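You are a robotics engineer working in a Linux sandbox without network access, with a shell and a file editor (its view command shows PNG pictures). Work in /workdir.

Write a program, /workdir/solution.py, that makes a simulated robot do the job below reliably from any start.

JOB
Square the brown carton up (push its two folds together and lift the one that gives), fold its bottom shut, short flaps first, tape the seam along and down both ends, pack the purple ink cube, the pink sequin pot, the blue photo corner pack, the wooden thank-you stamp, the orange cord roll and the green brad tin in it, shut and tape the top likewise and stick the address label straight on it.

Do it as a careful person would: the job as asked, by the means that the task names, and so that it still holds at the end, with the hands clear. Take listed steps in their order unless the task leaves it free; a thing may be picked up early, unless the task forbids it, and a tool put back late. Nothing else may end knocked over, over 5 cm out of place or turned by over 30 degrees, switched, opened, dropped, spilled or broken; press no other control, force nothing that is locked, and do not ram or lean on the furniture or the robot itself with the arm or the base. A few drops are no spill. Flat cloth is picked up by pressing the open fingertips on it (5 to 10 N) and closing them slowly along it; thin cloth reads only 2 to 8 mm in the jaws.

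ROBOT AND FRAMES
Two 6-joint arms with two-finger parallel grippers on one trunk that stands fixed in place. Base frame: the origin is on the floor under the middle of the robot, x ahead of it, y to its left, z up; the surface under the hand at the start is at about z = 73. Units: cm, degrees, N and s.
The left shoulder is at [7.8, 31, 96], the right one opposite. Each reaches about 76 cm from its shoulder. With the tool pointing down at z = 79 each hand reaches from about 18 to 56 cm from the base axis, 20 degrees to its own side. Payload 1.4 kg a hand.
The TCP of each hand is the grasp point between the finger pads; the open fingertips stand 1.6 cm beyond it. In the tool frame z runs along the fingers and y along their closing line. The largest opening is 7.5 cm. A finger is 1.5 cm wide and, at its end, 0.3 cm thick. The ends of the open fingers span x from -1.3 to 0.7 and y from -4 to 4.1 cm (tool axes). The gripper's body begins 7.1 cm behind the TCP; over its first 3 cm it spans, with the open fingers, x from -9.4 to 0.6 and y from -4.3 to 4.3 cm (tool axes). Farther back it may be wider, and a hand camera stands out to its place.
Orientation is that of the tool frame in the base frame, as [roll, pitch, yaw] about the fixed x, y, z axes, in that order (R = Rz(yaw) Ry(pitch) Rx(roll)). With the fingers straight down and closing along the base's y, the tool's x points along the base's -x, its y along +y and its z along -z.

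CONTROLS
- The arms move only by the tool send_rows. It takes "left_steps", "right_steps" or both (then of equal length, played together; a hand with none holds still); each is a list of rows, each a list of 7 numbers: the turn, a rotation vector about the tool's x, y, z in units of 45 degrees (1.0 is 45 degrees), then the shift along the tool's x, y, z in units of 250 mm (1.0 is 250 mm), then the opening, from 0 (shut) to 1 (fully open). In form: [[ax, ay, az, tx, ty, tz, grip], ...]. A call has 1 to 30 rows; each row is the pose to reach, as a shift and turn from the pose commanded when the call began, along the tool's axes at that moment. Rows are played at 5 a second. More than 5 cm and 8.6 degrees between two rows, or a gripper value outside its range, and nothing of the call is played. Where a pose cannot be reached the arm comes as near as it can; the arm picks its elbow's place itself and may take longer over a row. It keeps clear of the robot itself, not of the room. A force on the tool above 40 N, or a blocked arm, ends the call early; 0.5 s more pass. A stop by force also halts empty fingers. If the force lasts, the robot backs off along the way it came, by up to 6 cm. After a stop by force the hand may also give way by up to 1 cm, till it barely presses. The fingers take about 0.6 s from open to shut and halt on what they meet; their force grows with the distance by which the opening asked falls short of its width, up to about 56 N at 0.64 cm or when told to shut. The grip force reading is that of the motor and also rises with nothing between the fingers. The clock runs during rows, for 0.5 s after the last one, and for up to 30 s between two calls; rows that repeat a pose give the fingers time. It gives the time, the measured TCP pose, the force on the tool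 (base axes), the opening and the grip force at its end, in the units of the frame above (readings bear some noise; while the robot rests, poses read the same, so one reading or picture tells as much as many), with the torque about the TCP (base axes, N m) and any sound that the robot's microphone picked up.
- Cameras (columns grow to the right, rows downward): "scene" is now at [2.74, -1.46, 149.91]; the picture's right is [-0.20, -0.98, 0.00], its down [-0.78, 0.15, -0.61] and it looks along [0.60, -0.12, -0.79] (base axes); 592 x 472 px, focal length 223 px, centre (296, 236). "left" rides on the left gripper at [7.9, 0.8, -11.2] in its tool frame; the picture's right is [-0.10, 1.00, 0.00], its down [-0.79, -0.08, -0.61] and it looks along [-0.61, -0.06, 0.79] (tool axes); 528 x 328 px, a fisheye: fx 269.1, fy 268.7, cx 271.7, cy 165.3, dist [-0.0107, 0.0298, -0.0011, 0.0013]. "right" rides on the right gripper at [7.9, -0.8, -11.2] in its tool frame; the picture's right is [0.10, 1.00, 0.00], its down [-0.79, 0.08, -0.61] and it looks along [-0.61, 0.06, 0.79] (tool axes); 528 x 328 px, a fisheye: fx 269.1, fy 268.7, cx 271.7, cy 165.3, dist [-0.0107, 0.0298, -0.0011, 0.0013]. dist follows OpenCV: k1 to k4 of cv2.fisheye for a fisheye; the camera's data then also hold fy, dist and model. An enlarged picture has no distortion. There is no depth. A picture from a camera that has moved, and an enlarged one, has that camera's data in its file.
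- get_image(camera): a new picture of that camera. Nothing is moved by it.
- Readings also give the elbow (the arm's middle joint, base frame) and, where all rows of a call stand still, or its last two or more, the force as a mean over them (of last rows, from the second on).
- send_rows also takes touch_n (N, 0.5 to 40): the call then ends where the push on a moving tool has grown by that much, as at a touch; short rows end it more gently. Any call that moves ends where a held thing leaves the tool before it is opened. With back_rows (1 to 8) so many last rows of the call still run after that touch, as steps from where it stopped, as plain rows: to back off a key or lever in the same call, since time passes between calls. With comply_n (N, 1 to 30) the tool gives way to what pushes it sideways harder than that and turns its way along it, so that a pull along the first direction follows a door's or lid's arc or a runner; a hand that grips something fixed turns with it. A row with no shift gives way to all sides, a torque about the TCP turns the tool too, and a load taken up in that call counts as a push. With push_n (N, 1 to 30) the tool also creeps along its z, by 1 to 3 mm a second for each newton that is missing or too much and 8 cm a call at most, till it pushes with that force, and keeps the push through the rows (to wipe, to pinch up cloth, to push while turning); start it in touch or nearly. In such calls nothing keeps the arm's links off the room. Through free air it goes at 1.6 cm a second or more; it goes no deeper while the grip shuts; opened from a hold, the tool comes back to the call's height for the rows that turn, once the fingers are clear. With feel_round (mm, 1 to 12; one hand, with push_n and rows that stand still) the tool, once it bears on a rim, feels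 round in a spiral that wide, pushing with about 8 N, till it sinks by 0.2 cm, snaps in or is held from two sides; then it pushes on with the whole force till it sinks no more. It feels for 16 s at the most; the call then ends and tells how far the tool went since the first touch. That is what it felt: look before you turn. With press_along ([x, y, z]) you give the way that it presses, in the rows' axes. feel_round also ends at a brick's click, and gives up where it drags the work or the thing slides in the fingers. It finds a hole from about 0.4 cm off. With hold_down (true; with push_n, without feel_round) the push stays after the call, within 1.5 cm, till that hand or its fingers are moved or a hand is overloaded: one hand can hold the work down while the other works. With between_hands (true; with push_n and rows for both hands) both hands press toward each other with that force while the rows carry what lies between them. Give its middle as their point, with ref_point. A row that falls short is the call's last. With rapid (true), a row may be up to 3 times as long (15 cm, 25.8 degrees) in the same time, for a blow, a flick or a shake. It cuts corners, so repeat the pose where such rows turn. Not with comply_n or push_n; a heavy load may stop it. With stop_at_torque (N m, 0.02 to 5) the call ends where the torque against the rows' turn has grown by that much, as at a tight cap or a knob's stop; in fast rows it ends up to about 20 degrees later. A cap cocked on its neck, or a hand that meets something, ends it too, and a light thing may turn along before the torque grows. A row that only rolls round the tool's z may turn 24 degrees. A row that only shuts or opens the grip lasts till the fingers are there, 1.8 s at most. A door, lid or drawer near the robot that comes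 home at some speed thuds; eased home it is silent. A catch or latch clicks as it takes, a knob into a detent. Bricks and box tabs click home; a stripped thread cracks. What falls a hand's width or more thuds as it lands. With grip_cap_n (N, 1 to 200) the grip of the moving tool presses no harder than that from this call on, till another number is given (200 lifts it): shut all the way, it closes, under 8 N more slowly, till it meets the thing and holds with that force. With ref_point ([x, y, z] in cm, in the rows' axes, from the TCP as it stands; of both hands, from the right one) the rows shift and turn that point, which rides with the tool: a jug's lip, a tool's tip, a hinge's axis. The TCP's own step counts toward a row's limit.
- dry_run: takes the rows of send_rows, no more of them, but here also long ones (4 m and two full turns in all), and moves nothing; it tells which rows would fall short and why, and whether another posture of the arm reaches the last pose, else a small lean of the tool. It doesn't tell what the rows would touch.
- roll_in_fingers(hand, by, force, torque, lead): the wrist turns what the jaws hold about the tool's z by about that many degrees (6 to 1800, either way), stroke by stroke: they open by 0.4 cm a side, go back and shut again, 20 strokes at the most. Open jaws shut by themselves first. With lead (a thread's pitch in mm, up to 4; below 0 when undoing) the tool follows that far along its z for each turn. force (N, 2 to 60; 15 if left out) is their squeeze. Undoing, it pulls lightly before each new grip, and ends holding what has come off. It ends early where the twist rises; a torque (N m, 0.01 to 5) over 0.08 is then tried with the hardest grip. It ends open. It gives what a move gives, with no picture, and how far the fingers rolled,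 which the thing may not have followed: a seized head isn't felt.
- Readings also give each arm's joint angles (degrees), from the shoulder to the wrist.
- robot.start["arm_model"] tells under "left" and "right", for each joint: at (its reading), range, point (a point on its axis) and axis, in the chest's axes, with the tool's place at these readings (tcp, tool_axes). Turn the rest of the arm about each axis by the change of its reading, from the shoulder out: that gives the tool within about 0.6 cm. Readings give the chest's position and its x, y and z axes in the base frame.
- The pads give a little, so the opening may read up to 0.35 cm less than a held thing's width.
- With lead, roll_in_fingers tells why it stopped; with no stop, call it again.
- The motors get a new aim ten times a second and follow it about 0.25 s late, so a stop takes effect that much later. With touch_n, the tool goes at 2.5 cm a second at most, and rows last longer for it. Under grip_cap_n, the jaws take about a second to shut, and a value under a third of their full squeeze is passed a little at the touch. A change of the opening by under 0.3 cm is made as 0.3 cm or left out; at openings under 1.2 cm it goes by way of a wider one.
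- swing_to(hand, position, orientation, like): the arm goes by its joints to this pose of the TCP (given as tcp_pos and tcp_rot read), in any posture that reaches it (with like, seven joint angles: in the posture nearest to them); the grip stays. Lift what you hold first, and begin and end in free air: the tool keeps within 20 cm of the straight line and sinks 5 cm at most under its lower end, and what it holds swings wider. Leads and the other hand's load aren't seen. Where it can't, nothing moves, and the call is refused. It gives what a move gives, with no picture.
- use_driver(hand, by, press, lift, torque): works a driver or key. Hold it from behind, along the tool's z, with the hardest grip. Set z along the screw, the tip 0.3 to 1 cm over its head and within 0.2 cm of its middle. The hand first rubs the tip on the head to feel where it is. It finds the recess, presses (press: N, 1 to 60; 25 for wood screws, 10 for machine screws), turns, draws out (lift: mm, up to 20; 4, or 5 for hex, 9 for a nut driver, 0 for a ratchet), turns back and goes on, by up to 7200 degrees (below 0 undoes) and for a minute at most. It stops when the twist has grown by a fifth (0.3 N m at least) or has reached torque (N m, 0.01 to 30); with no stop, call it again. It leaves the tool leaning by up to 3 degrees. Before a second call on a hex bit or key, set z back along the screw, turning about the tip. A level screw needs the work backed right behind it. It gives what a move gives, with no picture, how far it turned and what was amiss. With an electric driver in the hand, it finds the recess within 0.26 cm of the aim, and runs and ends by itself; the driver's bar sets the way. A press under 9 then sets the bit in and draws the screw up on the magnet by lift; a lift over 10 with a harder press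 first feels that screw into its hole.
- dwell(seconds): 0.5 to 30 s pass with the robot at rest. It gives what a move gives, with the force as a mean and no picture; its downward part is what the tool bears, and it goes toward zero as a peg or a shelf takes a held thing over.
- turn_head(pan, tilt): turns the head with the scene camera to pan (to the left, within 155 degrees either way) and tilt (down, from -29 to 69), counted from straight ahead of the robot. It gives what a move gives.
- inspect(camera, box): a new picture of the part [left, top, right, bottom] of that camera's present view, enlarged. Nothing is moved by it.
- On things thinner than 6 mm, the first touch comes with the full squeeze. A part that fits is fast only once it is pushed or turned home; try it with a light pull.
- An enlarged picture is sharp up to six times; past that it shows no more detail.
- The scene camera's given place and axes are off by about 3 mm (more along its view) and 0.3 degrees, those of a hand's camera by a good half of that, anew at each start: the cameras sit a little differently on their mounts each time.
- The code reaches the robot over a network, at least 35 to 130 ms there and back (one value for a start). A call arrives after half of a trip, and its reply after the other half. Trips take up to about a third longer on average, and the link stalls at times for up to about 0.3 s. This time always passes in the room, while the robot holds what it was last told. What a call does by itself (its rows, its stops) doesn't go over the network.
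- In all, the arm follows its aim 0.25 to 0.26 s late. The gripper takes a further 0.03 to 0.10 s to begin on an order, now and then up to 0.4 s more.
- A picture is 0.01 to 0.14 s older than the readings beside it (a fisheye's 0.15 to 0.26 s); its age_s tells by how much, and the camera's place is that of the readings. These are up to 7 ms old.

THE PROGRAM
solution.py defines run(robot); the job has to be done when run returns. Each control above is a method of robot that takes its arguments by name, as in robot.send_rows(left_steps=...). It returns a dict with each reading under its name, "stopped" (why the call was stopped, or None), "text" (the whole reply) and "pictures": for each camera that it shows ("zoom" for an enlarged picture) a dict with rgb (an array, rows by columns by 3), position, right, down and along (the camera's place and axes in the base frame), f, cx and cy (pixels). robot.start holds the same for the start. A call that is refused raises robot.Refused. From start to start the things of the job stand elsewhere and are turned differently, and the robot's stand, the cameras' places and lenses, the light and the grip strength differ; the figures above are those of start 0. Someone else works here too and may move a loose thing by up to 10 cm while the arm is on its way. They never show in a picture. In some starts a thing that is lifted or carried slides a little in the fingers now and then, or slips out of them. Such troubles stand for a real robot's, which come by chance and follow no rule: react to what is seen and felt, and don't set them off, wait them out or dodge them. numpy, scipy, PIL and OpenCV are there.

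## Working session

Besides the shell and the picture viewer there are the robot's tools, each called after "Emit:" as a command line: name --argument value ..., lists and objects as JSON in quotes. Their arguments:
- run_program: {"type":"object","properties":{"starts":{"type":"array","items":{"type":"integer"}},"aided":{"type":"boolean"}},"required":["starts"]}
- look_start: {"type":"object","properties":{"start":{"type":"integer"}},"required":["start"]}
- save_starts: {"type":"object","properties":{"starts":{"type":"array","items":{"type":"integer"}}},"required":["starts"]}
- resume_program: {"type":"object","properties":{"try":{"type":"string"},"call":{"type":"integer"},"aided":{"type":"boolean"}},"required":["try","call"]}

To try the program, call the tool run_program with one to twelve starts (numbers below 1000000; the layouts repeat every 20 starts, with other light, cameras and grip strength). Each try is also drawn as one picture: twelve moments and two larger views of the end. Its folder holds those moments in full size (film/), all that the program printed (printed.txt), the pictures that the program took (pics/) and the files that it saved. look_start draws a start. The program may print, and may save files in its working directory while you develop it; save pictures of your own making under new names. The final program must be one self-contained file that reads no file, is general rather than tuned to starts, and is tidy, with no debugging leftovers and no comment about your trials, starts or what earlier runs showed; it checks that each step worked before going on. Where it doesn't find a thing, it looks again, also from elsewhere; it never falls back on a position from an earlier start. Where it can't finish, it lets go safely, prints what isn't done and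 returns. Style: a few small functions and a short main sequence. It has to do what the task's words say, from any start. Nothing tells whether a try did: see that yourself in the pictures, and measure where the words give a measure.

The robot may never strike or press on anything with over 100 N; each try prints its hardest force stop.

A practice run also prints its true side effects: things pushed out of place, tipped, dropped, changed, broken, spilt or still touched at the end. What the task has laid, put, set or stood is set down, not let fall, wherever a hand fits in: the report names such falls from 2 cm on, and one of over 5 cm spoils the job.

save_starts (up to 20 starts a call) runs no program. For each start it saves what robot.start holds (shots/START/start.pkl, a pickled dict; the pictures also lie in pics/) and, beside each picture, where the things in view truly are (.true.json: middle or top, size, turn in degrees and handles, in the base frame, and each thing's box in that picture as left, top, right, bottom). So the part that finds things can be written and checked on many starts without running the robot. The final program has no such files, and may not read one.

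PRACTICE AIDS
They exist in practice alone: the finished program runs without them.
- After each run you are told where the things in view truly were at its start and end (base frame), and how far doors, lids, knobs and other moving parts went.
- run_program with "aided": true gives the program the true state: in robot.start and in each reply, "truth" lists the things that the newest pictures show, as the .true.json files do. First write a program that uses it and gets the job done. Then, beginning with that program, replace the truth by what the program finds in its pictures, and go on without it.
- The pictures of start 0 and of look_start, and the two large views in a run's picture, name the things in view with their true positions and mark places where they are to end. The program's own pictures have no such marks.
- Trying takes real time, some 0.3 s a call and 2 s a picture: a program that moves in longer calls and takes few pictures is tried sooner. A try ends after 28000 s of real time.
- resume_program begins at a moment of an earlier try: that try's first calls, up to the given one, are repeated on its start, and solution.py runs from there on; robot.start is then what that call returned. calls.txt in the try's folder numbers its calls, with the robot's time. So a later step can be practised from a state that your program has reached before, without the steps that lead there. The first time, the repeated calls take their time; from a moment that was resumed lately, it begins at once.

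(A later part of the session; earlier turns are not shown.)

Emit:
run_program --starts '[68,70,88,90,81,83,85,86,99,96,97,82]' --aided true

```text
start 68: the program ran to its end; ended at 1713 s after 807 calls; force stops 0; side effects: none; picture: runs/112_start68/film.png
truly, at the start (base frame, cm): brown carton middle [50.5, -11.5, 73.2], turned -90.0 degrees; purple ink cube middle [40.2, 24.1, 74.6], turned -94.0 degrees; brown carton inside top [46.0, -11.5, 80.8], turned -90.0 degrees; pink sequin pot middle [40.2, 16.5, 74.8], turned -89.0 degrees; blue photo corner pack middle [40.2, 8.9, 74.7], turned -93.0 degrees; wooden thank-you stamp middle [47.8, 24.1, 74.7], turned -88.0 degrees; orange cord roll middle [47.8, 16.5, 74.9], turned -92.0 degrees; green brad tin middle [47.8, 8.9, 74.5], turned -87.0 degrees; address label middle [61.4, 14.0, 80.5], turned -90.0 degrees; window handle middle [44.4, 57.9, 110.7], turned to 0.0 degrees (shut 0.0, open 90.0); brown carton left bottom flap middle [42.0, -8.0, 73.8], turned to 0.0 degrees (shut 90.0, open 0.0); brown carton front bottom flap middle [41.6, -11.5, 73.2], turned to 0.0 degrees (shut 90.0, open 0.0); brown carton back bottom flap middle [41.6, -26.5, 74.1], turned to 0.0 degrees (shut 90.0, open 0.0); brown carton left wall middle [50.5, -8.0, 73.8], turned to 2.0 degrees (shut 90.0, open 0.0); brown carton back wall middle [50.5, -26.5, 74.1], turned to 178.0 degrees (shut 90.0, open 0.0); brown carton left top flap middle [59.0, -8.0, 73.8], turned to 0.0 degrees (shut 90.0, open 0.0)
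truly, at the end (base frame, cm): brown carton middle [48.6, -14.8, 78.2], turned -53.0 degrees; brown carton inside top [42.4, -19.3, 73.8], turned -53.0 degrees; pink sequin pot middle [45.9, -26.4, 75.1], turned -47.0 degrees; blue photo corner pack middle [39.5, -17.0, 75.0], turned 129.0 degrees; wooden thank-you stamp middle [48.4, -20.2, 75.0], turned -55.0 degrees; orange cord roll middle [45.6, -16.4, 74.9], turned -123.0 degrees; green brad tin middle [42.3, -21.1, 74.4], turned 68.0 degrees; address label middle [40.3, -21.9, 83.5], turned -143.0 degrees; supplies tray middle [43.7, 19.3, 73.5], turned -89.0 degrees; brown carton back wall middle [36.7, -24.4, 78.2], turned to 92.5 degrees (shut 90.0, open 0.0); brown carton back top flap middle [39.7, -22.2, 83.3], turned to 90.2 degrees (shut 90.0, open 0.0); brown carton right top flap middle [46.9, -25.6, 82.9], turned to 89.9 degrees (shut 90.0, open 0.0)
truly, parts that move: window handle turns from 0 (shut) to 90 (open) degrees: 0 at the start, 0 to 0 on the way, 0 at the end; brown carton left bottom flap turns from 90 (shut) to 0 (open) degrees: 0 at the start, 0 to 145.3 on the way, 89.7 at the end; brown carton front bottom flap turns from 90 (shut) to 0 (open) degrees: 0 at the start, 0 to 90.3 on the way, 90 at the end; brown carton back bottom flap turns from 90 (shut) to 0 (open) degrees: 0 at the start, -13.7 to 90.3 on the way, 90 at the end; brown carton left wall turns from 90 (shut) to 0 (open) degrees: 2 at the start, 2 to 135 on the way, 87.5 at the end; brown carton back wall turns from 90 (shut) to 0 (open) degrees: 178 at the start, 45 to 178 on the way, 92.5 at the end; brown carton left top flap turns from 90 (shut) to 0 (open) degrees: 0 at the start, 0 to 146.1 on the way, 89.9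 at the end; brown carton front top flap turns from 90 (shut) to 0 (open) degrees: 0 at the start, -0.2 to 90.3 on the way, 90.1 at the end
The carton is packed, taped and labelled.
calls 807 wall 2683 cpu 78

start 70: the program ran to its end; ended at 1655 s after 781 calls; force stops 0; side effects: none; picture: runs/112_start70/film.png
truly, at the start (base frame, cm): brown carton middle [50.5, -16.5, 73.2], turned -90.0 degrees; purple ink cube middle [40.2, 19.1, 74.6], turned -94.0 degrees; brown carton inside top [46.0, -16.5, 80.8], turned -90.0 degrees; pink sequin pot middle [40.2, 11.5, 74.8], turned -89.0 degrees; blue photo corner pack middle [40.2, 3.9, 74.7], turned -93.0 degrees; wooden thank-you stamp middle [47.8, 19.1, 74.7], turned -88.0 degrees; orange cord roll middle [47.8, 11.5, 74.9], turned -92.0 degrees; green brad tin middle [47.8, 3.9, 74.5], turned -87.0 degrees; address label middle [61.4, 9.0, 80.5], turned -90.0 degrees; window handle middle [44.4, 52.9, 110.7], turned to 0.0 degrees (shut 0.0, open 90.0); brown carton left bottom flap middle [42.0, -13.0, 73.8], turned to 0.0 degrees (shut 90.0, open 0.0); brown carton front bottom flap middle [41.6, -16.5, 73.2], turned to 0.0 degrees (shut 90.0, open 0.0); brown carton back bottom flap middle [41.6, -31.5, 74.1], turned to 0.0 degrees (shut 90.0, open 0.0); brown carton left wall middle [50.5, -13.0, 73.8], turned to 2.0 degrees (shut 90.0, open 0.0); brown carton back wall middle [50.5, -31.5, 74.1], turned to 178.0 degrees (shut 90.0, open 0.0); brown carton left top flap middle [59.0, -13.0, 73.8], turned to 0.0 degrees (shut 90.0, open 0.0)
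truly, at the end (base frame, cm): brown carton middle [49.4, -14.9, 78.2], turned -54.0 degrees; purple ink cube middle [43.3, -11.4, 74.9], turned -50.0 degrees; brown carton inside top [43.2, -19.4, 73.8], turned -54.0 degrees; pink sequin pot middle [46.7, -26.5, 75.1], turned -7.0 degrees; blue photo corner pack middle [39.6, -16.7, 75.0], turned 128.0 degrees; wooden thank-you stamp middle [48.9, -19.5, 75.0], turned 125.0 degrees; orange cord roll middle [46.2, -15.9, 74.9], turned 39.0 degrees; green brad tin middle [43.9, -21.5, 74.6], turned 37.0 degrees; address label middle [40.8, -21.7, 83.5], turned -143.0 degrees; supplies tray middle [44.0, 11.5, 73.5], turned -90.0 degrees; brown carton back wall middle [37.4, -24.5, 78.2], turned to 92.5 degrees (shut 90.0, open 0.0); brown carton back top flap middle [40.5, -22.2, 83.3], turned to 90.2 degrees (shut 90.0, open 0.0)
truly, parts that move: window handle turns from 0 (shut) to 90 (open) degrees: 0 at the start, 0 to 0 on the way, 0 at the end; brown carton left bottom flap turns from 90 (shut) to 0 (open) degrees: 0 at the start, 0 to 144.1 on the way, 89.7 at the end; brown carton front bottom flap turns from 90 (shut) to 0 (open) degrees: 0 at the start, -0.7 to 90.4 on the way, 90 at the end; brown carton back bottom flap turns from 90 (shut) to 0 (open) degrees: 0 at the start, -8.6 to 90.3 on the way, 90 at the end; brown carton left wall turns from 90 (shut) to 0 (open) degrees: 2 at the start, 2 to 135 on the way, 87.5 at the end; brown carton back wall turns from 90 (shut) to 0 (open) degrees: 178 at the start, 45 to 178 on the way, 92.5 at the end; brown carton left top flap turns from 90 (shut) to 0 (open) degrees: 0 at the start, -1.4 to 147.1 on the way, 89.9 at the end; brown carton front top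 flap turns from 90 (shut) to 0 (open) degrees: 0 at the start, -2.4 to 90.3 on the way, 90.1 at the end
The carton is packed, taped and labelled.
calls 781 wall 2594 cpu 74

start 88: the program ran to its end; ended at 1687 s after 781 calls; force stops 0; side effects: none; picture: runs/112_start88/film.png
truly, at the start (base frame, cm): brown carton middle [50.5, -11.5, 73.2], turned -90.0 degrees; purple ink cube middle [40.2, 24.1, 74.6], turned -94.0 degrees; brown carton inside top [46.0, -11.5, 80.8], turned -90.0 degrees; pink sequin pot middle [40.2, 16.5, 74.8], turned -89.0 degrees; blue photo corner pack middle [40.2, 8.9, 74.7], turned -93.0 degrees; wooden thank-you stamp middle [47.8, 24.1, 74.7], turned -88.0 degrees; orange cord roll middle [47.8, 16.5, 74.9], turned -92.0 degrees; green brad tin middle [47.8, 8.9, 74.5], turned -87.0 degrees; address label middle [61.4, 14.0, 80.5], turned -90.0 degrees; brown carton left bottom flap middle [42.0, -8.0, 73.8], turned to 0.0 degrees (shut 90.0, open 0.0); brown carton front bottom flap middle [41.6, -11.5, 73.2], turned to 0.0 degrees (shut 90.0, open 0.0); supplies tray middle [44.0, 16.5, 73.5], turned -90.0 degrees; brown carton left wall middle [50.5, -8.0, 73.8], turned to 2.0 degrees (shut 90.0, open 0.0); brown carton back bottom flap middle [41.6, -26.5, 74.1], turned to 0.0 degrees (shut 90.0, open 0.0); brown carton back wall middle [50.5, -26.5, 74.1], turned to 178.0 degrees (shut 90.0, open 0.0); brown carton left top flap middle [59.0, -8.0, 73.8], turned to 0.0 degrees (shut 90.0, open 0.0)
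truly, at the end (base frame, cm): brown carton middle [49.3, -15.4, 78.2], turned -54.0 degrees; brown carton inside top [43.1, -19.9, 73.8], turned -54.0 degrees; pink sequin pot middle [46.8, -26.6, 75.1], turned -46.0 degrees; blue photo corner pack middle [40.0, -17.0, 75.0], turned 128.0 degrees; wooden thank-you stamp middle [49.1, -20.7, 75.0], turned -53.0 degrees; orange cord roll middle [46.1, -16.9, 74.9], turned 101.0 degrees; green brad tin middle [43.7, -22.2, 74.6], turned 30.0 degrees; address label middle [40.6, -22.3, 83.5], turned -143.0 degrees; brown carton back wall middle [37.1, -24.7, 78.2], turned to 91.4 degrees (shut 90.0, open 0.0); supplies tray middle [44.0, 16.5, 73.5], turned -90.0 degrees; brown carton back top flap middle [40.1, -22.5, 83.3], turned to 90.2 degrees (shut 90.0, open 0.0); brown carton right top flap middle [47.4, -26.1, 82.9], turned to 89.9 degrees (shut 90.0, open 0.0)
truly, parts that move: brown carton left bottom flap turns from 90 (shut) to 0 (open) degrees: 0 at the start, 0 to 144.3 on the way, 89.7 at the end; brown carton front bottom flap turns from 90 (shut) to 0 (open) degrees: 0 at the start, 0 to 90.4 on the way, 90 at the end; brown carton left wall turns from 90 (shut) to 0 (open) degrees: 2 at the start, 2 to 135 on the way, 88.6 at the end; brown carton back bottom flap turns from 90 (shut) to 0 (open) degrees: 0 at the start, -7.5 to 90.4 on the way, 90 at the end; brown carton back wall turns from 90 (shut) to 0 (open) degrees: 178 at the start, 45 to 178 on the way, 91.4 at the end; brown carton left top flap turns from 90 (shut) to 0 (open) degrees: 0 at the start, -1.2 to 146.6 on the way, 89.9 at the end; brown carton front top flap turns from 90 (shut) to 0 (open) degrees: 0 at the start, -1 to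 90.3 on the way, 90.1 at the end; window handle turns from 0 (shut) to 90 (open) degrees: 0 at the start, 0 to 0 on the way, 0 at the end
The carton is packed, taped and labelled.
calls 781 wall 2559 cpu 74

start 90: the program ran to its end; ended at 1625 s after 779 calls; force stops 0; side effects: none; picture: runs/112_start90/film.png
truly, at the start (base frame, cm): purple ink cube middle [40.2, 19.1, 74.6], turned -94.0 degrees; brown carton inside top [46.0, -16.5, 80.8], turned -90.0 degrees; pink sequin pot middle [40.2, 11.5, 74.8], turned -89.0 degrees; blue photo corner pack middle [40.2, 3.9, 74.7], turned -93.0 degrees; wooden thank-you stamp middle [47.8, 19.1, 74.7], turned -88.0 degrees; orange cord roll middle [47.8, 11.5, 74.9], turned -92.0 degrees; green brad tin middle [47.8, 3.9, 74.5], turned -87.0 degrees; address label middle [61.4, 9.0, 80.5], turned -90.0 degrees; brown carton front bottom flap middle [41.6, -16.5, 73.2], turned to 0.0 degrees (shut 90.0, open 0.0); brown carton left bottom flap middle [42.0, -13.0, 73.8], turned to 0.0 degrees (shut 90.0, open 0.0); brown carton back bottom flap middle [41.6, -31.5, 74.1], turned to 0.0 degrees (shut 90.0, open 0.0); supplies tray middle [44.0, 11.5, 73.5], turned -90.0 degrees; brown carton left wall middle [50.5, -13.0, 73.8], turned to 2.0 degrees (shut 90.0, open 0.0); brown carton back wall middle [50.5, -31.5, 74.1], turned to 178.0 degrees (shut 90.0, open 0.0); brown carton front top flap middle [59.4, -16.5, 73.2], turned to 0.0 degrees (shut 90.0, open 0.0); brown carton left top flap middle [59.0, -13.0, 73.8], turned to 0.0 degrees (shut 90.0, open 0.0)
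truly, at the end (base frame, cm): brown carton middle [47.8, -14.5, 78.2], turned -55.0 degrees; purple ink cube middle [41.8, -10.9, 74.9], turned -48.0 degrees; brown carton inside top [41.5, -18.9, 73.8], turned -55.0 degrees; pink sequin pot middle [45.0, -26.3, 75.1], turned -16.0 degrees; blue photo corner pack middle [38.2, -16.0, 75.0], turned 127.0 degrees; wooden thank-you stamp middle [48.1, -19.6, 75.0], turned 123.0 degrees; orange cord roll middle [44.5, -15.6, 74.9], turned -132.0 degrees; green brad tin middle [41.7, -20.9, 74.4], turned 28.0 degrees; address label middle [39.4, -21.1, 83.5], turned -144.0 degrees; supplies tray middle [44.0, 11.5, 73.5], turned -90.0 degrees; brown carton back wall middle [35.6, -23.8, 78.2], turned to 92.5 degrees (shut 90.0, open 0.0); brown carton back top flap middle [38.7, -21.6, 83.3], turned to 90.3 degrees (shut 90.0, open 0.0)
truly, parts that move: brown carton front bottom flap turns from 90 (shut) to 0 (open) degrees: 0 at the start, -1.5 to 90.4 on the way, 90 at the end; brown carton left bottom flap turns from 90 (shut) to 0 (open) degrees: 0 at the start, 0 to 145.4 on the way, 89.7 at the end; brown carton back bottom flap turns from 90 (shut) to 0 (open) degrees: 0 at the start, -13.4 to 90.3 on the way, 90 at the end; brown carton left wall turns from 90 (shut) to 0 (open) degrees: 2 at the start, 2 to 135 on the way, 87.5 at the end; brown carton back wall turns from 90 (shut) to 0 (open) degrees: 178 at the start, 45 to 178 on the way, 92.5 at the end; brown carton front top flap turns from 90 (shut) to 0 (open) degrees: 0 at the start, -1.2 to 90.3 on the way, 90.2 at the end; brown carton left top flap turns from 90 (shut) to 0 (open) degrees: 0 at the start, -1.6 to 146.8 on the way, 89.9 at the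 end; brown carton back top flap turns from 90 (shut) to 0 (open) degrees: 0 at the start, -1.1 to 90.4 on the way, 90.3 at the end
The carton is packed, taped and labelled.
calls 779 wall 2480 cpu 74

start 81: the program ran to its end; ended at 1846 s after 867 calls; force stops 0; side effects: orange cord roll was let fall 3 cm into its place; picture: runs/112_start81/film.png
truly, at the start (base frame, cm): brown carton middle [41.7, -12.7, 73.2], turned -106.0 degrees; purple ink cube middle [35.2, 30.9, 74.6], turned -102.0 degrees; brown carton inside top [37.4, -11.4, 80.8], turned -106.0 degrees; pink sequin pot middle [34.1, 23.4, 74.8], turned -97.0 degrees; blue photo corner pack middle [33.0, 15.9, 74.7], turned -101.0 degrees; wooden thank-you stamp middle [42.7, 29.8, 74.7], turned -96.0 degrees; orange cord roll middle [41.6, 22.3, 74.9], turned -100.0 degrees; green brad tin middle [40.5, 14.8, 74.5], turned -95.0 degrees; address label middle [55.6, 11.2, 80.5], turned -80.0 degrees; brown carton left bottom flap middle [34.5, -7.0, 73.8], turned to 0.0 degrees (shut 90.0, open 0.0); supplies tray middle [37.9, 22.9, 73.5], turned -98.0 degrees; brown carton front bottom flap middle [33.2, -10.2, 73.2], turned to 0.0 degrees (shut 90.0, open 0.0); brown carton left wall middle [42.7, -9.3, 73.8], turned to 2.0 degrees (shut 90.0, open 0.0); brown carton back bottom flap middle [29.0, -24.6, 74.1], turned to 0.0 degrees (shut 90.0, open 0.0); brown carton left top flap middle [50.8, -11.7, 73.8], turned to 0.0 degrees (shut 90.0, open 0.0); brown carton front top flap middle [50.2, -15.1, 73.2], turned to 0.0 degrees (shut 90.0, open 0.0)
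truly, at the end (base frame, cm): brown carton middle [48.0, -14.7, 78.2], turned -54.0 degrees; purple ink cube middle [42.1, -11.6, 74.9], turned 41.0 degrees; brown carton inside top [41.8, -19.2, 73.8], turned -54.0 degrees; green brad tin middle [41.2, -20.8, 74.4], turned 175.0 degrees; address label middle [39.3, -21.2, 83.5], turned -143.0 degrees; supplies tray middle [37.9, 22.9, 73.5], turned -98.0 degrees; brown carton back wall middle [36.0, -24.2, 78.2], turned to 92.5 degrees (shut 90.0, open 0.0); brown carton back top flap middle [39.1, -22.0, 83.3], turned to 90.2 degrees (shut 90.0, open 0.0); teal tape gun middle [46.1, -50.6, 75.9], turned 2.0 degrees; brown carton right top flap middle [46.2, -25.5, 82.9], turned to 89.9 degrees (shut 90.0, open 0.0)
truly, parts that move: brown carton left bottom flap turns from 90 (shut) to 0 (open) degrees: 0 at the start, 0 to 147.2 on the way, 89.7 at the end; brown carton front bottom flap turns from 90 (shut) to 0 (open) degrees: 0 at the start, 0 to 90.3 on the way, 90 at the end; brown carton left wall turns from 90 (shut) to 0 (open) degrees: 2 at the start, 2 to 135 on the way, 87.5 at the end; brown carton back bottom flap turns from 90 (shut) to 0 (open) degrees: 0 at the start, -11.1 to 90.3 on the way, 90 at the end; brown carton left top flap turns from 90 (shut) to 0 (open) degrees: 0 at the start, 0 to 147.7 on the way, 89.9 at the end; brown carton front top flap turns from 90 (shut) to 0 (open) degrees: 0 at the start, 0 to 90.3 on the way, 90.2 at the end; brown carton back wall turns from 90 (shut) to 0 (open) degrees: 178 at the start, 45 to 178 on the way, 92.5 at the end; window handle turns from 0 (shut) to 90 (open) degrees: 0 at the start, 0 to 0 on the way, 0 at the end
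A setback in hold_and_tape: the tape gun was stopped or lost
The carton is packed, taped and labelled.
calls 867 wall 2776 cpu 84

start 83: the program ran to its end; ended at 1536 s after 732 calls; force stops 0; side effects: none; picture: runs/112_start83/film.png
truly, at the start (base frame, cm): brown carton middle [40.4, -26.4, 73.2], turned -75.0 degrees; purple ink cube middle [43.9, 1.3, 74.6], turned 89.0 degrees; brown carton inside top [36.1, -27.6, 80.8], turned -75.0 degrees; pink sequin pot middle [43.5, 8.9, 74.8], turned 94.0 degrees; blue photo corner pack middle [43.0, 16.5, 74.7], turned 90.0 degrees; wooden thank-you stamp middle [36.3, 0.9, 74.7], turned 95.0 degrees; orange cord roll middle [35.9, 8.5, 74.9], turned 91.0 degrees; green brad tin middle [35.4, 16.0, 74.5], turned 96.0 degrees; address label middle [56.6, 9.0, 80.5], turned -103.0 degrees; brown carton left bottom flap middle [31.3, -25.2, 73.8], turned to 0.0 degrees (shut 90.0, open 0.0); brown carton left wall middle [39.5, -23.0, 73.8], turned to 2.0 degrees (shut 90.0, open 0.0); brown carton front bottom flap middle [31.8, -28.7, 73.2], turned to 0.0 degrees (shut 90.0, open 0.0); supplies tray middle [39.7, 8.7, 73.5], turned 93.0 degrees; brown carton left top flap middle [47.7, -20.8, 73.8], turned to 0.0 degrees (shut 90.0, open 0.0); brown carton front top flap middle [49.0, -24.1, 73.2], turned to 0.0 degrees (shut 90.0, open 0.0); brown carton back bottom flap middle [35.7, -43.2, 74.1], turned to 0.0 degrees (shut 90.0, open 0.0)
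truly, at the end (base frame, cm): brown carton middle [48.0, -15.2, 78.2], turned -52.0 degrees; purple ink cube middle [42.1, -11.2, 74.9], turned 41.0 degrees; brown carton inside top [41.9, -19.9, 73.8], turned -52.0 degrees; pink sequin pot middle [45.6, -26.6, 75.1], turned 151.0 degrees; blue photo corner pack middle [38.7, -17.8, 75.0], turned 131.0 degrees; wooden thank-you stamp middle [48.4, -20.8, 75.0], turned 131.0 degrees; orange cord roll middle [45.0, -16.5, 74.9], turned -52.0 degrees; green brad tin middle [41.8, -21.2, 74.4], turned 55.0 degrees; address label middle [40.0, -22.4, 83.5], turned -141.0 degrees; window handle middle [39.4, 47.9, 110.7], turned to 0.0 degrees (shut 0.0, open 90.0); brown carton back wall middle [36.3, -25.1, 78.2], turned to 92.5 degrees (shut 90.0, open 0.0); brown carton back top flap middle [39.3, -22.8, 83.3], turned to 90.2 degrees (shut 90.0, open 0.0); supplies tray middle [39.7, 8.7, 73.5], turned 93.0 degrees; brown carton right top flap middle [46.5, -26.1, 82.9], turned to 89.9 degrees (shut 90.0, open 0.0)
truly, parts that move: brown carton left bottom flap turns from 90 (shut) to 0 (open) degrees: 0 at the start, 0 to 146.4 on the way, 89.7 at the end; brown carton left wall turns from 90 (shut) to 0 (open) degrees: 2 at the start, 2 to 135 on the way, 87.5 at the end; brown carton front bottom flap turns from 90 (shut) to 0 (open) degrees: 0 at the start, 0 to 90.4 on the way, 90 at the end; brown carton left top flap turns from 90 (shut) to 0 (open) degrees: 0 at the start, -0.4 to 147.6 on the way, 89.9 at the end; brown carton front top flap turns from 90 (shut) to 0 (open) degrees: 0 at the start, -1.5 to 90.3 on the way, 90.2 at the end; brown carton back bottom flap turns from 90 (shut) to 0 (open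) degrees: 0 at the start, -10.7 to 90.3 on the way, 90 at the end; brown carton back wall turns from 90 (shut) to 0 (open) degrees: 178 at the start, 45 to 178 on the way, 92.5 at the end; window handle turns from 0 (shut) to 90 (open) degrees: 0 at the start, 0 to 0 on the way, 0 at the end
The carton is packed, taped and labelled.
calls 732 wall 2450 cpu 69

start 85: the program ran to its end; ended at 1684 s after 805 calls; force stops 0; side effects: none; picture: runs/112_start85/film.png
truly, at the start (base frame, cm): brown carton middle [50.6, -16.7, 73.2], turned -88.0 degrees; purple ink cube middle [35.7, 21.6, 74.6], turned -92.0 degrees; brown carton inside top [46.2, -16.8, 80.8], turned -88.0 degrees; pink sequin pot middle [36.0, 14.0, 74.8], turned -87.0 degrees; blue photo corner pack middle [36.3, 6.4, 74.7], turned -91.0 degrees; wooden thank-you stamp middle [43.3, 21.9, 74.7], turned -86.0 degrees; orange cord roll middle [43.6, 14.3, 74.9], turned -90.0 degrees; green brad tin middle [43.9, 6.7, 74.5], turned -85.0 degrees; address label middle [55.5, 11.8, 80.5], turned -79.0 degrees; brown carton left bottom flap middle [42.0, -13.5, 73.8], turned to 0.0 degrees (shut 90.0, open 0.0); supplies tray middle [39.8, 14.1, 73.5], turned -88.0 degrees; brown carton front bottom flap middle [41.7, -17.0, 73.2], turned to 0.0 degrees (shut 90.0, open 0.0); brown carton left wall middle [50.5, -13.2, 73.8], turned to 2.0 degrees (shut 90.0, open 0.0); brown carton back bottom flap middle [42.2, -32.0, 74.1], turned to 0.0 degrees (shut 90.0, open 0.0); label feeder middle [58.1, 12.2, 76.7], turned -79.0 degrees; brown carton back wall middle [51.1, -31.7, 74.1], turned to 178.0 degrees (shut 90.0, open 0.0)
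truly, at the end (base frame, cm): brown carton middle [48.7, -14.8, 78.2], turned -54.0 degrees; brown carton inside top [42.5, -19.3, 73.8], turned -54.0 degrees; blue photo corner pack middle [39.5, -17.0, 75.0], turned 128.0 degrees; wooden thank-you stamp middle [48.8, -19.8, 75.0], turned -52.0 degrees; orange cord roll middle [45.9, -16.4, 74.9], turned 50.0 degrees; green brad tin middle [42.7, -21.0, 74.4], turned 16.0 degrees; address label middle [40.0, -21.5, 83.5], turned -143.0 degrees; supplies tray middle [39.9, 14.1, 73.5], turned -88.0 degrees; brown carton back wall middle [36.7, -24.3, 78.2], turned to 92.5 degrees (shut 90.0, open 0.0); brown carton back top flap middle [39.8, -22.1, 83.3], turned to 90.2 degrees (shut 90.0, open 0.0); teal tape gun middle [47.2, -53.8, 75.9], turned 15.0 degrees
truly, parts that move: brown carton left bottom flap turns from 90 (shut) to 0 (open) degrees: 0 at the start, 0 to 145.4 on the way, 89.7 at the end; brown carton front bottom flap turns from 90 (shut) to 0 (open) degrees: 0 at the start, 0 to 90.4 on the way, 90 at the end; brown carton left wall turns from 90 (shut) to 0 (open) degrees: 2 at the start, 2 to 135.1 on the way, 87.5 at the end; brown carton back bottom flap turns from 90 (shut) to 0 (open) degrees: 0 at the start, -13.5 to 90.3 on the way, 90 at the end; brown carton back wall turns from 90 (shut) to 0 (open) degrees: 178 at the start, 45 to 178 on the way, 92.5 at the end; window handle turns from 0 (shut) to 90 (open) degrees: 0 at the start, 0 to 0 on the way, 0 at the end; brown carton left top flap turns from 90 (shut) to 0 (open) degrees: 0 at the start, -1.5 to 145.9 on the way, 89.9 at the end; brown carton front top flap turns from 90 (shut) to 0 (open) degrees: 0 at the start, -1.4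 to 90.3 on the way, 90.2 at the end
The carton is packed, taped and labelled.
calls 805 wall 2571 cpu 80

start 86: the program ran to its end; ended at 1650 s after 766 calls; force stops 0; side effects: none; picture: runs/112_start86/film.png
truly, at the start (base frame, cm): brown carton middle [35.4, -14.4, 73.2], turned -78.0 degrees; purple ink cube middle [29.1, 24.3, 74.6], turned -94.0 degrees; brown carton inside top [31.0, -15.4, 80.8], turned -78.0 degrees; pink sequin pot middle [29.1, 16.7, 74.8], turned -89.0 degrees; blue photo corner pack middle [29.1, 9.1, 74.7], turned -93.0 degrees; wooden thank-you stamp middle [36.7, 24.3, 74.7], turned -88.0 degrees; orange cord roll middle [36.7, 16.7, 74.9], turned -92.0 degrees; green brad tin middle [36.7, 9.1, 74.5], turned -87.0 degrees; address label middle [49.2, 12.6, 80.5], turned -90.0 degrees; supplies tray middle [32.9, 16.7, 73.5], turned -90.0 degrees; label feeder middle [51.8, 12.6, 76.7], turned -90.0 degrees; brown carton left wall middle [34.7, -11.0, 73.8], turned to 2.0 degrees (shut 90.0, open 0.0); brown carton left bottom flap middle [26.4, -12.8, 73.8], turned to 0.0 degrees (shut 90.0, open 0.0); brown carton front bottom flap middle [26.7, -16.3, 73.2], turned to 0.0 degrees (shut 90.0, open 0.0); brown carton left top flap middle [43.0, -9.2, 73.8], turned to 0.0 degrees (shut 90.0, open 0.0); brown carton front top flap middle [44.1, -12.6, 73.2], turned to 0.0 degrees (shut 90.0, open 0.0)
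truly, at the end (base frame, cm): brown carton middle [48.5, -14.7, 78.2], turned -53.0 degrees; purple ink cube middle [42.7, -11.1, 74.9], turned 43.0 degrees; brown carton inside top [42.3, -19.3, 73.8], turned -53.0 degrees; pink sequin pot middle [44.9, -25.6, 75.1], turned -136.0 degrees; blue photo corner pack middle [38.8, -17.0, 75.0], turned 118.0 degrees; orange cord roll middle [44.7, -15.2, 75.1], turned 146.0 degrees; green brad tin middle [42.2, -21.0, 74.4], turned -102.0 degrees; address label middle [39.6, -21.8, 83.5], turned -143.0 degrees; supplies tray middle [32.9, 16.7, 73.5], turned -90.0 degrees; teal tape gun middle [37.0, -51.0, 75.9], turned 1.0 degrees; brown carton back wall middle [36.5, -24.4, 78.2], turned to 92.5 degrees (shut 90.0, open 0.0); brown carton back top flap middle [39.6, -22.1, 83.3], turned to 90.2 degrees (shut 90.0, open 0.0); brown carton right top flap middle [46.8, -25.6, 82.9], turned to 89.9 degrees (shut 90.0, open 0.0); label feeder middle [51.8, 12.6, 76.7], turned -90.0 degrees
truly, parts that move: brown carton left wall turns from 90 (shut) to 0 (open) degrees: 2 at the start, 2 to 135 on the way, 87.5 at the end; brown carton left bottom flap turns from 90 (shut) to 0 (open) degrees: 0 at the start, 0 to 146.9 on the way, 89.7 at the end; brown carton front bottom flap turns from 90 (shut) to 0 (open) degrees: 0 at the start, 0 to 90.4 on the way, 90 at the end; brown carton left top flap turns from 90 (shut) to 0 (open) degrees: 0 at the start, -1.8 to 147.5 on the way, 89.9 at the end; brown carton front top flap turns from 90 (shut) to 0 (open) degrees: 0 at the start, 0 to 90.3 on the way, 90.2 at the end; brown carton back wall turns from 90 (shut) to 0 (open) degrees: 178 at the start, 45 to 178 on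 the way, 92.5 at the end; brown carton back bottom flap turns from 90 (shut) to 0 (open) degrees: 0 at the start, -10.7 to 90.3 on the way, 90 at the end; brown carton back top flap turns from 90 (shut) to 0 (open) degrees: 0 at the start, -1.4 to 90.4 on the way, 90.2 at the end
The carton is packed, taped and labelled.
calls 766 wall 2487 cpu 72

start 99: the program ran to its end; ended at 730 s after 340 calls; force stops 1, the hardest at 40 N; side effects: none; picture: runs/112_start99/film.png
truly, at the start (base frame, cm): brown carton middle [53.8, -13.7, 73.2], turned -104.0 degrees; purple ink cube middle [46.7, 20.4, 74.6], turned -82.0 degrees; brown carton inside top [49.5, -12.6, 80.8], turned -104.0 degrees; pink sequin pot middle [48.2, 12.9, 74.8], turned -77.0 degrees; blue photo corner pack middle [49.8, 5.5, 74.7], turned -81.0 degrees; wooden thank-you stamp middle [54.1, 21.9, 74.7], turned -76.0 degrees; orange cord roll middle [55.7, 14.5, 74.9], turned -80.0 degrees; green brad tin middle [57.2, 7.0, 74.5], turned -75.0 degrees; address label middle [69.3, 8.6, 80.5], turned -103.0 degrees; brown carton back bottom flap middle [41.4, -26.0, 74.1], turned to 0.0 degrees (shut 90.0, open 0.0); brown carton front bottom flap middle [45.2, -11.5, 73.2], turned to 0.0 degrees (shut 90.0, open 0.0); brown carton left bottom flap middle [46.4, -8.2, 73.8], turned to 0.0 degrees (shut 90.0, open 0.0); window handle middle [49.4, 47.9, 110.7], turned to 0.0 degrees (shut 0.0, open 90.0); brown carton right bottom flap middle [40.9, -29.5, 73.4], turned to -0.0 degrees (shut 90.0, open 0.0); brown carton back wall middle [50.0, -28.3, 74.1], turned to 178.0 degrees (shut 90.0, open 0.0); brown carton left wall middle [54.7, -10.3, 73.8], turned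 to 2.0 degrees (shut 90.0, open 0.0)
truly, at the end (base frame, cm): brown carton middle [40.5, -21.9, 85.6], turned -54.0 degrees; purple ink cube middle [46.7, 20.4, 74.6], turned -82.0 degrees; brown carton inside top [46.7, -17.4, 90.1], turned -54.0 degrees; pink sequin pot middle [48.2, 12.9, 74.8], turned -77.0 degrees; blue photo corner pack middle [49.8, 5.5, 74.7], turned -81.0 degrees; wooden thank-you stamp middle [54.1, 21.9, 74.7], turned -76.0 degrees; orange cord roll middle [55.7, 14.5, 74.9], turned -80.0 degrees; green brad tin middle [57.2, 7.0, 74.5], turned -75.0 degrees; address label middle [69.3, 8.6, 80.5], turned -103.0 degrees; window handle middle [49.4, 47.9, 110.7], turned to 0.0 degrees (shut 0.0, open 90.0); brown carton front bottom flap middle [43.0, -20.1, 93.0], turned to 53.3 degrees (shut 90.0, open 0.0)
truly, parts that move: brown carton back bottom flap turns from 90 (shut) to 0 (open) degrees: 0 at the start, -12.8 to 90.3 on the way, 53.3 at the end; brown carton front bottom flap turns from 90 (shut) to 0 (open) degrees: 0 at the start, 0 to 90.3 on the way, 53.3 at the end; brown carton left bottom flap turns from 90 (shut) to 0 (open) degrees: 0 at the start, 0 to 143.6 on the way, 88.8 at the end; window handle turns from 0 (shut) to 90 (open) degrees: 0 at the start, 0 to 0 on the way, 0 at the end; brown carton right bottom flap turns from 90 (shut) to 0 (open) degrees: -0 at the start, -0 to 147 on the way, 89 at the end; brown carton back wall turns from 90 (shut) to 0 (open) degrees: 178 at the start, 45 to 178 on the way, 92.6 at the end; brown carton left wall turns from 90 (shut) to 0 (open) degrees: 2 at the start, 2 to 135 on the way, 87.4 at the end; brown carton back top flap turns from 90 (shut) to 0 (open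) degrees: 0 at the start, -0.9 to 2 on the way, 1.3 at the end
A setback in hold_and_tape: the tape gun was stopped or lost
Stopped, because the tape gun is not in view. Not done: shut and tape the bottom; turn the carton over; pack the items; shut and tape the top; stick the label on; put the tape gun back
calls 340 wall 1041 cpu 35

start 96: the program ran to its end; ended at 1640 s after 790 calls; force stops 0; side effects: none; picture: runs/112_start96/film.png
truly, at the start (base frame, cm): brown carton middle [32.8, -9.7, 73.2], turned -84.0 degrees; purple ink cube middle [29.9, 11.1, 74.6], turned 85.0 degrees; brown carton inside top [28.4, -10.2, 80.8], turned -84.0 degrees; pink sequin pot middle [30.0, 18.7, 74.8], turned 90.0 degrees; blue photo corner pack middle [30.2, 26.3, 74.7], turned 86.0 degrees; wooden thank-you stamp middle [22.3, 11.3, 74.7], turned 91.0 degrees; orange cord roll middle [22.4, 18.9, 74.9], turned 87.0 degrees; green brad tin middle [22.6, 26.5, 74.5], turned 92.0 degrees; address label middle [49.2, 19.0, 80.5], turned -85.0 degrees; brown carton left wall middle [32.5, -6.2, 73.8], turned to 2.0 degrees (shut 90.0, open 0.0); brown carton left bottom flap middle [24.0, -7.1, 73.8], turned to 0.0 degrees (shut 90.0, open 0.0); brown carton front bottom flap middle [24.0, -10.6, 73.2], turned to 0.0 degrees (shut 90.0, open 0.0); supplies tray middle [26.2, 18.8, 73.5], turned 89.0 degrees; brown carton left top flap middle [40.9, -5.3, 73.8], turned to 0.0 degrees (shut 90.0, open 0.0); brown carton front top flap middle [41.7, -8.8, 73.2], turned to 0.0 degrees (shut 90.0, open 0.0); brown carton back wall middle [34.4, -24.6, 74.1], turned to 178.0 degrees (shut 90.0, open 0.0)
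truly, at the end (base frame, cm): brown carton middle [48.7, -15.1, 78.2], turned -53.0 degrees; purple ink cube middle [42.8, -11.9, 74.9], turned 41.0 degrees; brown carton inside top [42.6, -19.7, 73.8], turned -53.0 degrees; pink sequin pot middle [46.6, -27.2, 75.1], turned 166.0 degrees; blue photo corner pack middle [39.4, -17.5, 75.0], turned -50.0 degrees; wooden thank-you stamp middle [48.5, -20.9, 75.0], turned 127.0 degrees; orange cord roll middle [45.8, -17.0, 74.9], turned -61.0 degrees; green brad tin middle [42.0, -21.3, 74.4], turned 87.0 degrees; address label middle [40.2, -21.9, 83.5], turned -142.0 degrees; supplies tray middle [25.9, 18.8, 73.5], turned 88.0 degrees; teal tape gun middle [35.8, -42.7, 75.9], turned 5.0 degrees; brown carton back wall middle [36.8, -24.8, 78.2], turned to 92.5 degrees (shut 90.0, open 0.0); brown carton back top flap middle [39.8, -22.5, 83.3], turned to 90.2 degrees (shut 90.0, open 0.0); label feeder middle [51.8, 19.2, 76.7], turned -85.0 degrees; brown carton right top flap middle [47.0, -26.0, 82.9], turned to 89.9 degrees (shut 90.0, open 0.0)
truly, parts that move: brown carton left wall turns from 90 (shut) to 0 (open) degrees: 2 at the start, 2 to 135 on the way, 87.5 at the end; brown carton left bottom flap turns from 90 (shut) to 0 (open) degrees: 0 at the start, 0 to 146.6 on the way, 89.7 at the end; brown carton front bottom flap turns from 90 (shut) to 0 (open) degrees: 0 at the start, 0 to 90.4 on the way, 90 at the end; brown carton left top flap turns from 90 (shut) to 0 (open) degrees: 0 at the start, 0 to 145.8 on the way, 89.9 at the end; brown carton front top flap turns from 90 (shut) to 0 (open) degrees: 0 at the start, -0.6 to 90.3 on the way, 90.2 at the end; brown carton back wall turns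 from 90 (shut) to 0 (open) degrees: 178 at the start, 45 to 178 on the way, 92.5 at the end; brown carton back bottom flap turns from 90 (shut) to 0 (open) degrees: 0 at the start, -28.5 to 90.3 on the way, 90 at the end; window handle turns from 0 (shut) to 90 (open) degrees: 0 at the start, 0 to 0 on the way, 0 at the end
The carton is packed, taped and labelled.
calls 790 wall 2500 cpu 74

start 97: the program ran to its end; ended at 1231 s after 588 calls; force stops 0; side effects: none; picture: runs/112_start97/film.png
truly, at the start (base frame, cm): brown carton middle [35.0, -24.9, 73.2], turned -107.0 degrees; purple ink cube middle [29.6, 1.9, 74.6], turned 64.0 degrees; brown carton inside top [30.8, -23.6, 80.8], turned -107.0 degrees; pink sequin pot middle [32.4, 8.9, 74.8], turned 69.0 degrees; blue photo corner pack middle [35.3, 16.0, 74.7], turned 65.0 degrees; wooden thank-you stamp middle [22.5, 4.8, 74.7], turned 70.0 degrees; orange cord roll middle [25.4, 11.8, 74.9], turned 66.0 degrees; green brad tin middle [28.3, 18.9, 74.5], turned 71.0 degrees; address label middle [46.5, 9.2, 80.5], turned -98.0 degrees; brown carton left wall middle [36.1, -21.6, 73.8], turned to 2.0 degrees (shut 90.0, open 0.0); brown carton left bottom flap middle [27.9, -19.1, 73.8], turned to 0.0 degrees (shut 90.0, open 0.0); brown carton left top flap middle [44.2, -24.1, 73.8], turned to 0.0 degrees (shut 90.0, open 0.0); brown carton front bottom flap middle [26.5, -22.3, 73.2], turned to 0.0 degrees (shut 90.0, open 0.0); brown carton front top flap middle [43.5, -27.5, 73.2], turned to 0.0 degrees (shut 90.0, open 0.0); supplies tray middle [28.9, 10.4, 73.5], turned 68.0 degrees; brown carton back wall middle [30.7, -39.3, 74.1], turned to 178.0 degrees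 (shut 90.0, open 0.0)
truly, at the end (base frame, cm): brown carton middle [50.2, -22.9, 78.2], turned -80.0 degrees; purple ink cube middle [46.3, -17.2, 74.9], turned 11.0 degrees; brown carton inside top [42.6, -24.2, 73.8], turned -80.0 degrees; pink sequin pot middle [42.3, -31.4, 75.1], turned 69.0 degrees; blue photo corner pack middle [40.8, -20.3, 75.0], turned -79.0 degrees; wooden thank-you stamp middle [22.6, 4.8, 74.7], turned 69.0 degrees; orange cord roll middle [25.5, 11.8, 74.9], turned 65.0 degrees; green brad tin middle [28.4, 18.8, 74.5], turned 70.0 degrees; address label middle [46.5, 9.2, 80.5], turned -98.0 degrees; brown carton back top flap middle [35.2, -26.2, 87.1], turned to 0.4 degrees (shut 90.0, open 0.0); brown carton right top flap middle [44.6, -35.6, 86.7], turned to 0.0 degrees (shut 90.0, open 0.0); supplies tray middle [29.0, 10.4, 73.5], turned 67.0 degrees; brown carton back wall middle [35.1, -26.2, 78.3], turned to 92.6 degrees (shut 90.0, open 0.0); teal tape gun middle [38.0, -60.8, 75.9], turned -2.0 degrees; brown carton right wall middle [44.6, -35.6, 78.3], turned to 87.4 degrees (shut 90.0, open 0.0); brown carton right bottom flap middle [43.8, -31.8, 73.6], turned to 89.9 degrees (shut 90.0, open 0.0)
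truly, parts that move: brown carton left wall turns from 90 (shut) to 0 (open) degrees: 2 at the start, 2 to 135 on the way, 87.4 at the end; brown carton left bottom flap turns from 90 (shut) to 0 (open) degrees: 0 at the start, 0 to 145 on the way, 89.9 at the end; brown carton left top flap turns from 90 (shut) to 0 (open) degrees: 0 at the start, -0.5 to 0 on the way, -0.5 at the end; brown carton front bottom flap turns from 90 (shut) to 0 (open) degrees: 0 at the start, 0 to 90.4 on the way, 90.2 at the end; brown carton front top flap turns from 90 (shut) to 0 (open) degrees: 0 at the start, -1.2 to 1.6 on the way, -1.2 at the end; brown carton back wall turns from 90 (shut) to 0 (open) degrees: 178 at the start, 45 to 178 on the way, 92.6 at the end; brown carton back bottom flap turns from 90 (shut) to 0 (open) degrees: 0 at the start, -18 to 90.3 on the way, 89.9 at the end; brown carton back top flap turns from 90 (shut) to 0 (open) degrees: 0 at the start, -1.2 to 0.5 on the way, 0.4 at the end
A setback in pack: the wooden stamp is not packed
A setback in pack: the wooden stamp is not packed
Stopped, because the wooden stamp is not packed. Not done: pack the items; shut and tape the top; stick the label on; put the tape gun back
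calls 588 wall 1788 cpu 56

start 82: the program ran to its end; ended at 1694 s after 788 calls; force stops 0; side effects: none; picture: runs/112_start82/film.png
truly, at the start (base frame, cm): brown carton middle [54.3, -15.0, 73.2], turned -98.0 degrees; purple ink cube middle [50.5, 7.2, 74.6], turned 68.0 degrees; brown carton inside top [49.8, -14.4, 80.8], turned -98.0 degrees; pink sequin pot middle [52.9, 14.4, 74.8], turned 73.0 degrees; blue photo corner pack middle [55.3, 21.6, 74.7], turned 69.0 degrees; wooden thank-you stamp middle [43.3, 9.6, 74.7], turned 74.0 degrees; orange cord roll middle [45.7, 16.8, 74.9], turned 70.0 degrees; green brad tin middle [48.1, 24.0, 74.5], turned 75.0 degrees; address label middle [69.0, 6.4, 80.5], turned -96.0 degrees; brown carton back bottom flap middle [43.3, -28.6, 74.1], turned to 0.0 degrees (shut 90.0, open 0.0); brown carton front bottom flap middle [45.5, -13.7, 73.2], turned to 0.0 degrees (shut 90.0, open 0.0); brown carton left bottom flap middle [46.3, -10.3, 73.8], turned to 0.0 degrees (shut 90.0, open 0.0); window handle middle [49.4, 47.9, 110.7], turned to 0.0 degrees (shut 0.0, open 90.0); brown carton back wall middle [52.1, -29.8, 74.1], turned to 178.0 degrees (shut 90.0, open 0.0); brown carton left wall middle [54.8, -11.5, 73.8], turned to 2.0 degrees (shut 90.0, open 0.0); brown carton back top flap middle [60.9, -31.1, 74.1], turned to 0.0 degrees (shut 90.0, open 0.0)
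truly, at the end (base frame, cm): brown carton middle [50.9, -14.9, 78.2], turned -54.0 degrees; purple ink cube middle [44.1, -10.4, 74.9], turned 46.0 degrees; brown carton inside top [44.7, -19.4, 73.8], turned -54.0 degrees; pink sequin pot middle [47.5, -25.8, 75.1], turned 116.0 degrees; blue photo corner pack middle [41.3, -17.5, 75.0], turned -53.0 degrees; wooden thank-you stamp middle [50.6, -20.5, 75.0], turned 131.0 degrees; orange cord roll middle [47.3, -16.0, 74.9], turned 47.0 degrees; green brad tin middle [44.2, -21.1, 75.5], turned 180.0 degrees; address label middle [42.0, -21.5, 83.5], turned -144.0 degrees; window handle middle [49.4, 47.9, 110.7], turned to 0.0 degrees (shut 0.0, open 90.0); brown carton back wall middle [38.4, -23.9, 78.2], turned to 90.1 degrees (shut 90.0, open 0.0); brown carton back top flap middle [41.5, -21.6, 83.3], turned to 90.2 degrees (shut 90.0, open 0.0); supplies tray middle [49.4, 15.7, 73.5], turned 72.0 degrees
truly, parts that move: brown carton back bottom flap turns from 90 (shut) to 0 (open) degrees: 0 at the start, -13.4 to 90.4 on the way, 90 at the end; brown carton front bottom flap turns from 90 (shut) to 0 (open) degrees: 0 at the start, 0 to 90.4 on the way, 90.1 at the end; brown carton left bottom flap turns from 90 (shut) to 0 (open) degrees: 0 at the start, 0 to 145.1 on the way, 89.7 at the end; window handle turns from 0 (shut) to 90 (open) degrees: 0 at the start, 0 to 0 on the way, 0 at the end; brown carton back wall turns from 90 (shut) to 0 (open) degrees: 178 at the start, 45 to 178 on the way, 90.1 at the end; brown carton left wall turns from 90 (shut) to 0 (open) degrees: 2 at the start, 2 to 135 on the way, 89.9 at the end; brown carton back top flap turns from 90 (shut) to 0 (open) degrees: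 0 at the start, -0.7 to 90.4 on the way, 90.2 at the end; brown carton right bottom flap turns from 90 (shut) to 0 (open) degrees: -0 at the start, -0 to 143.6 on the way, 89.7 at the end
The carton is packed, taped and labelled.
calls 788 wall 2534 cpu 77
```

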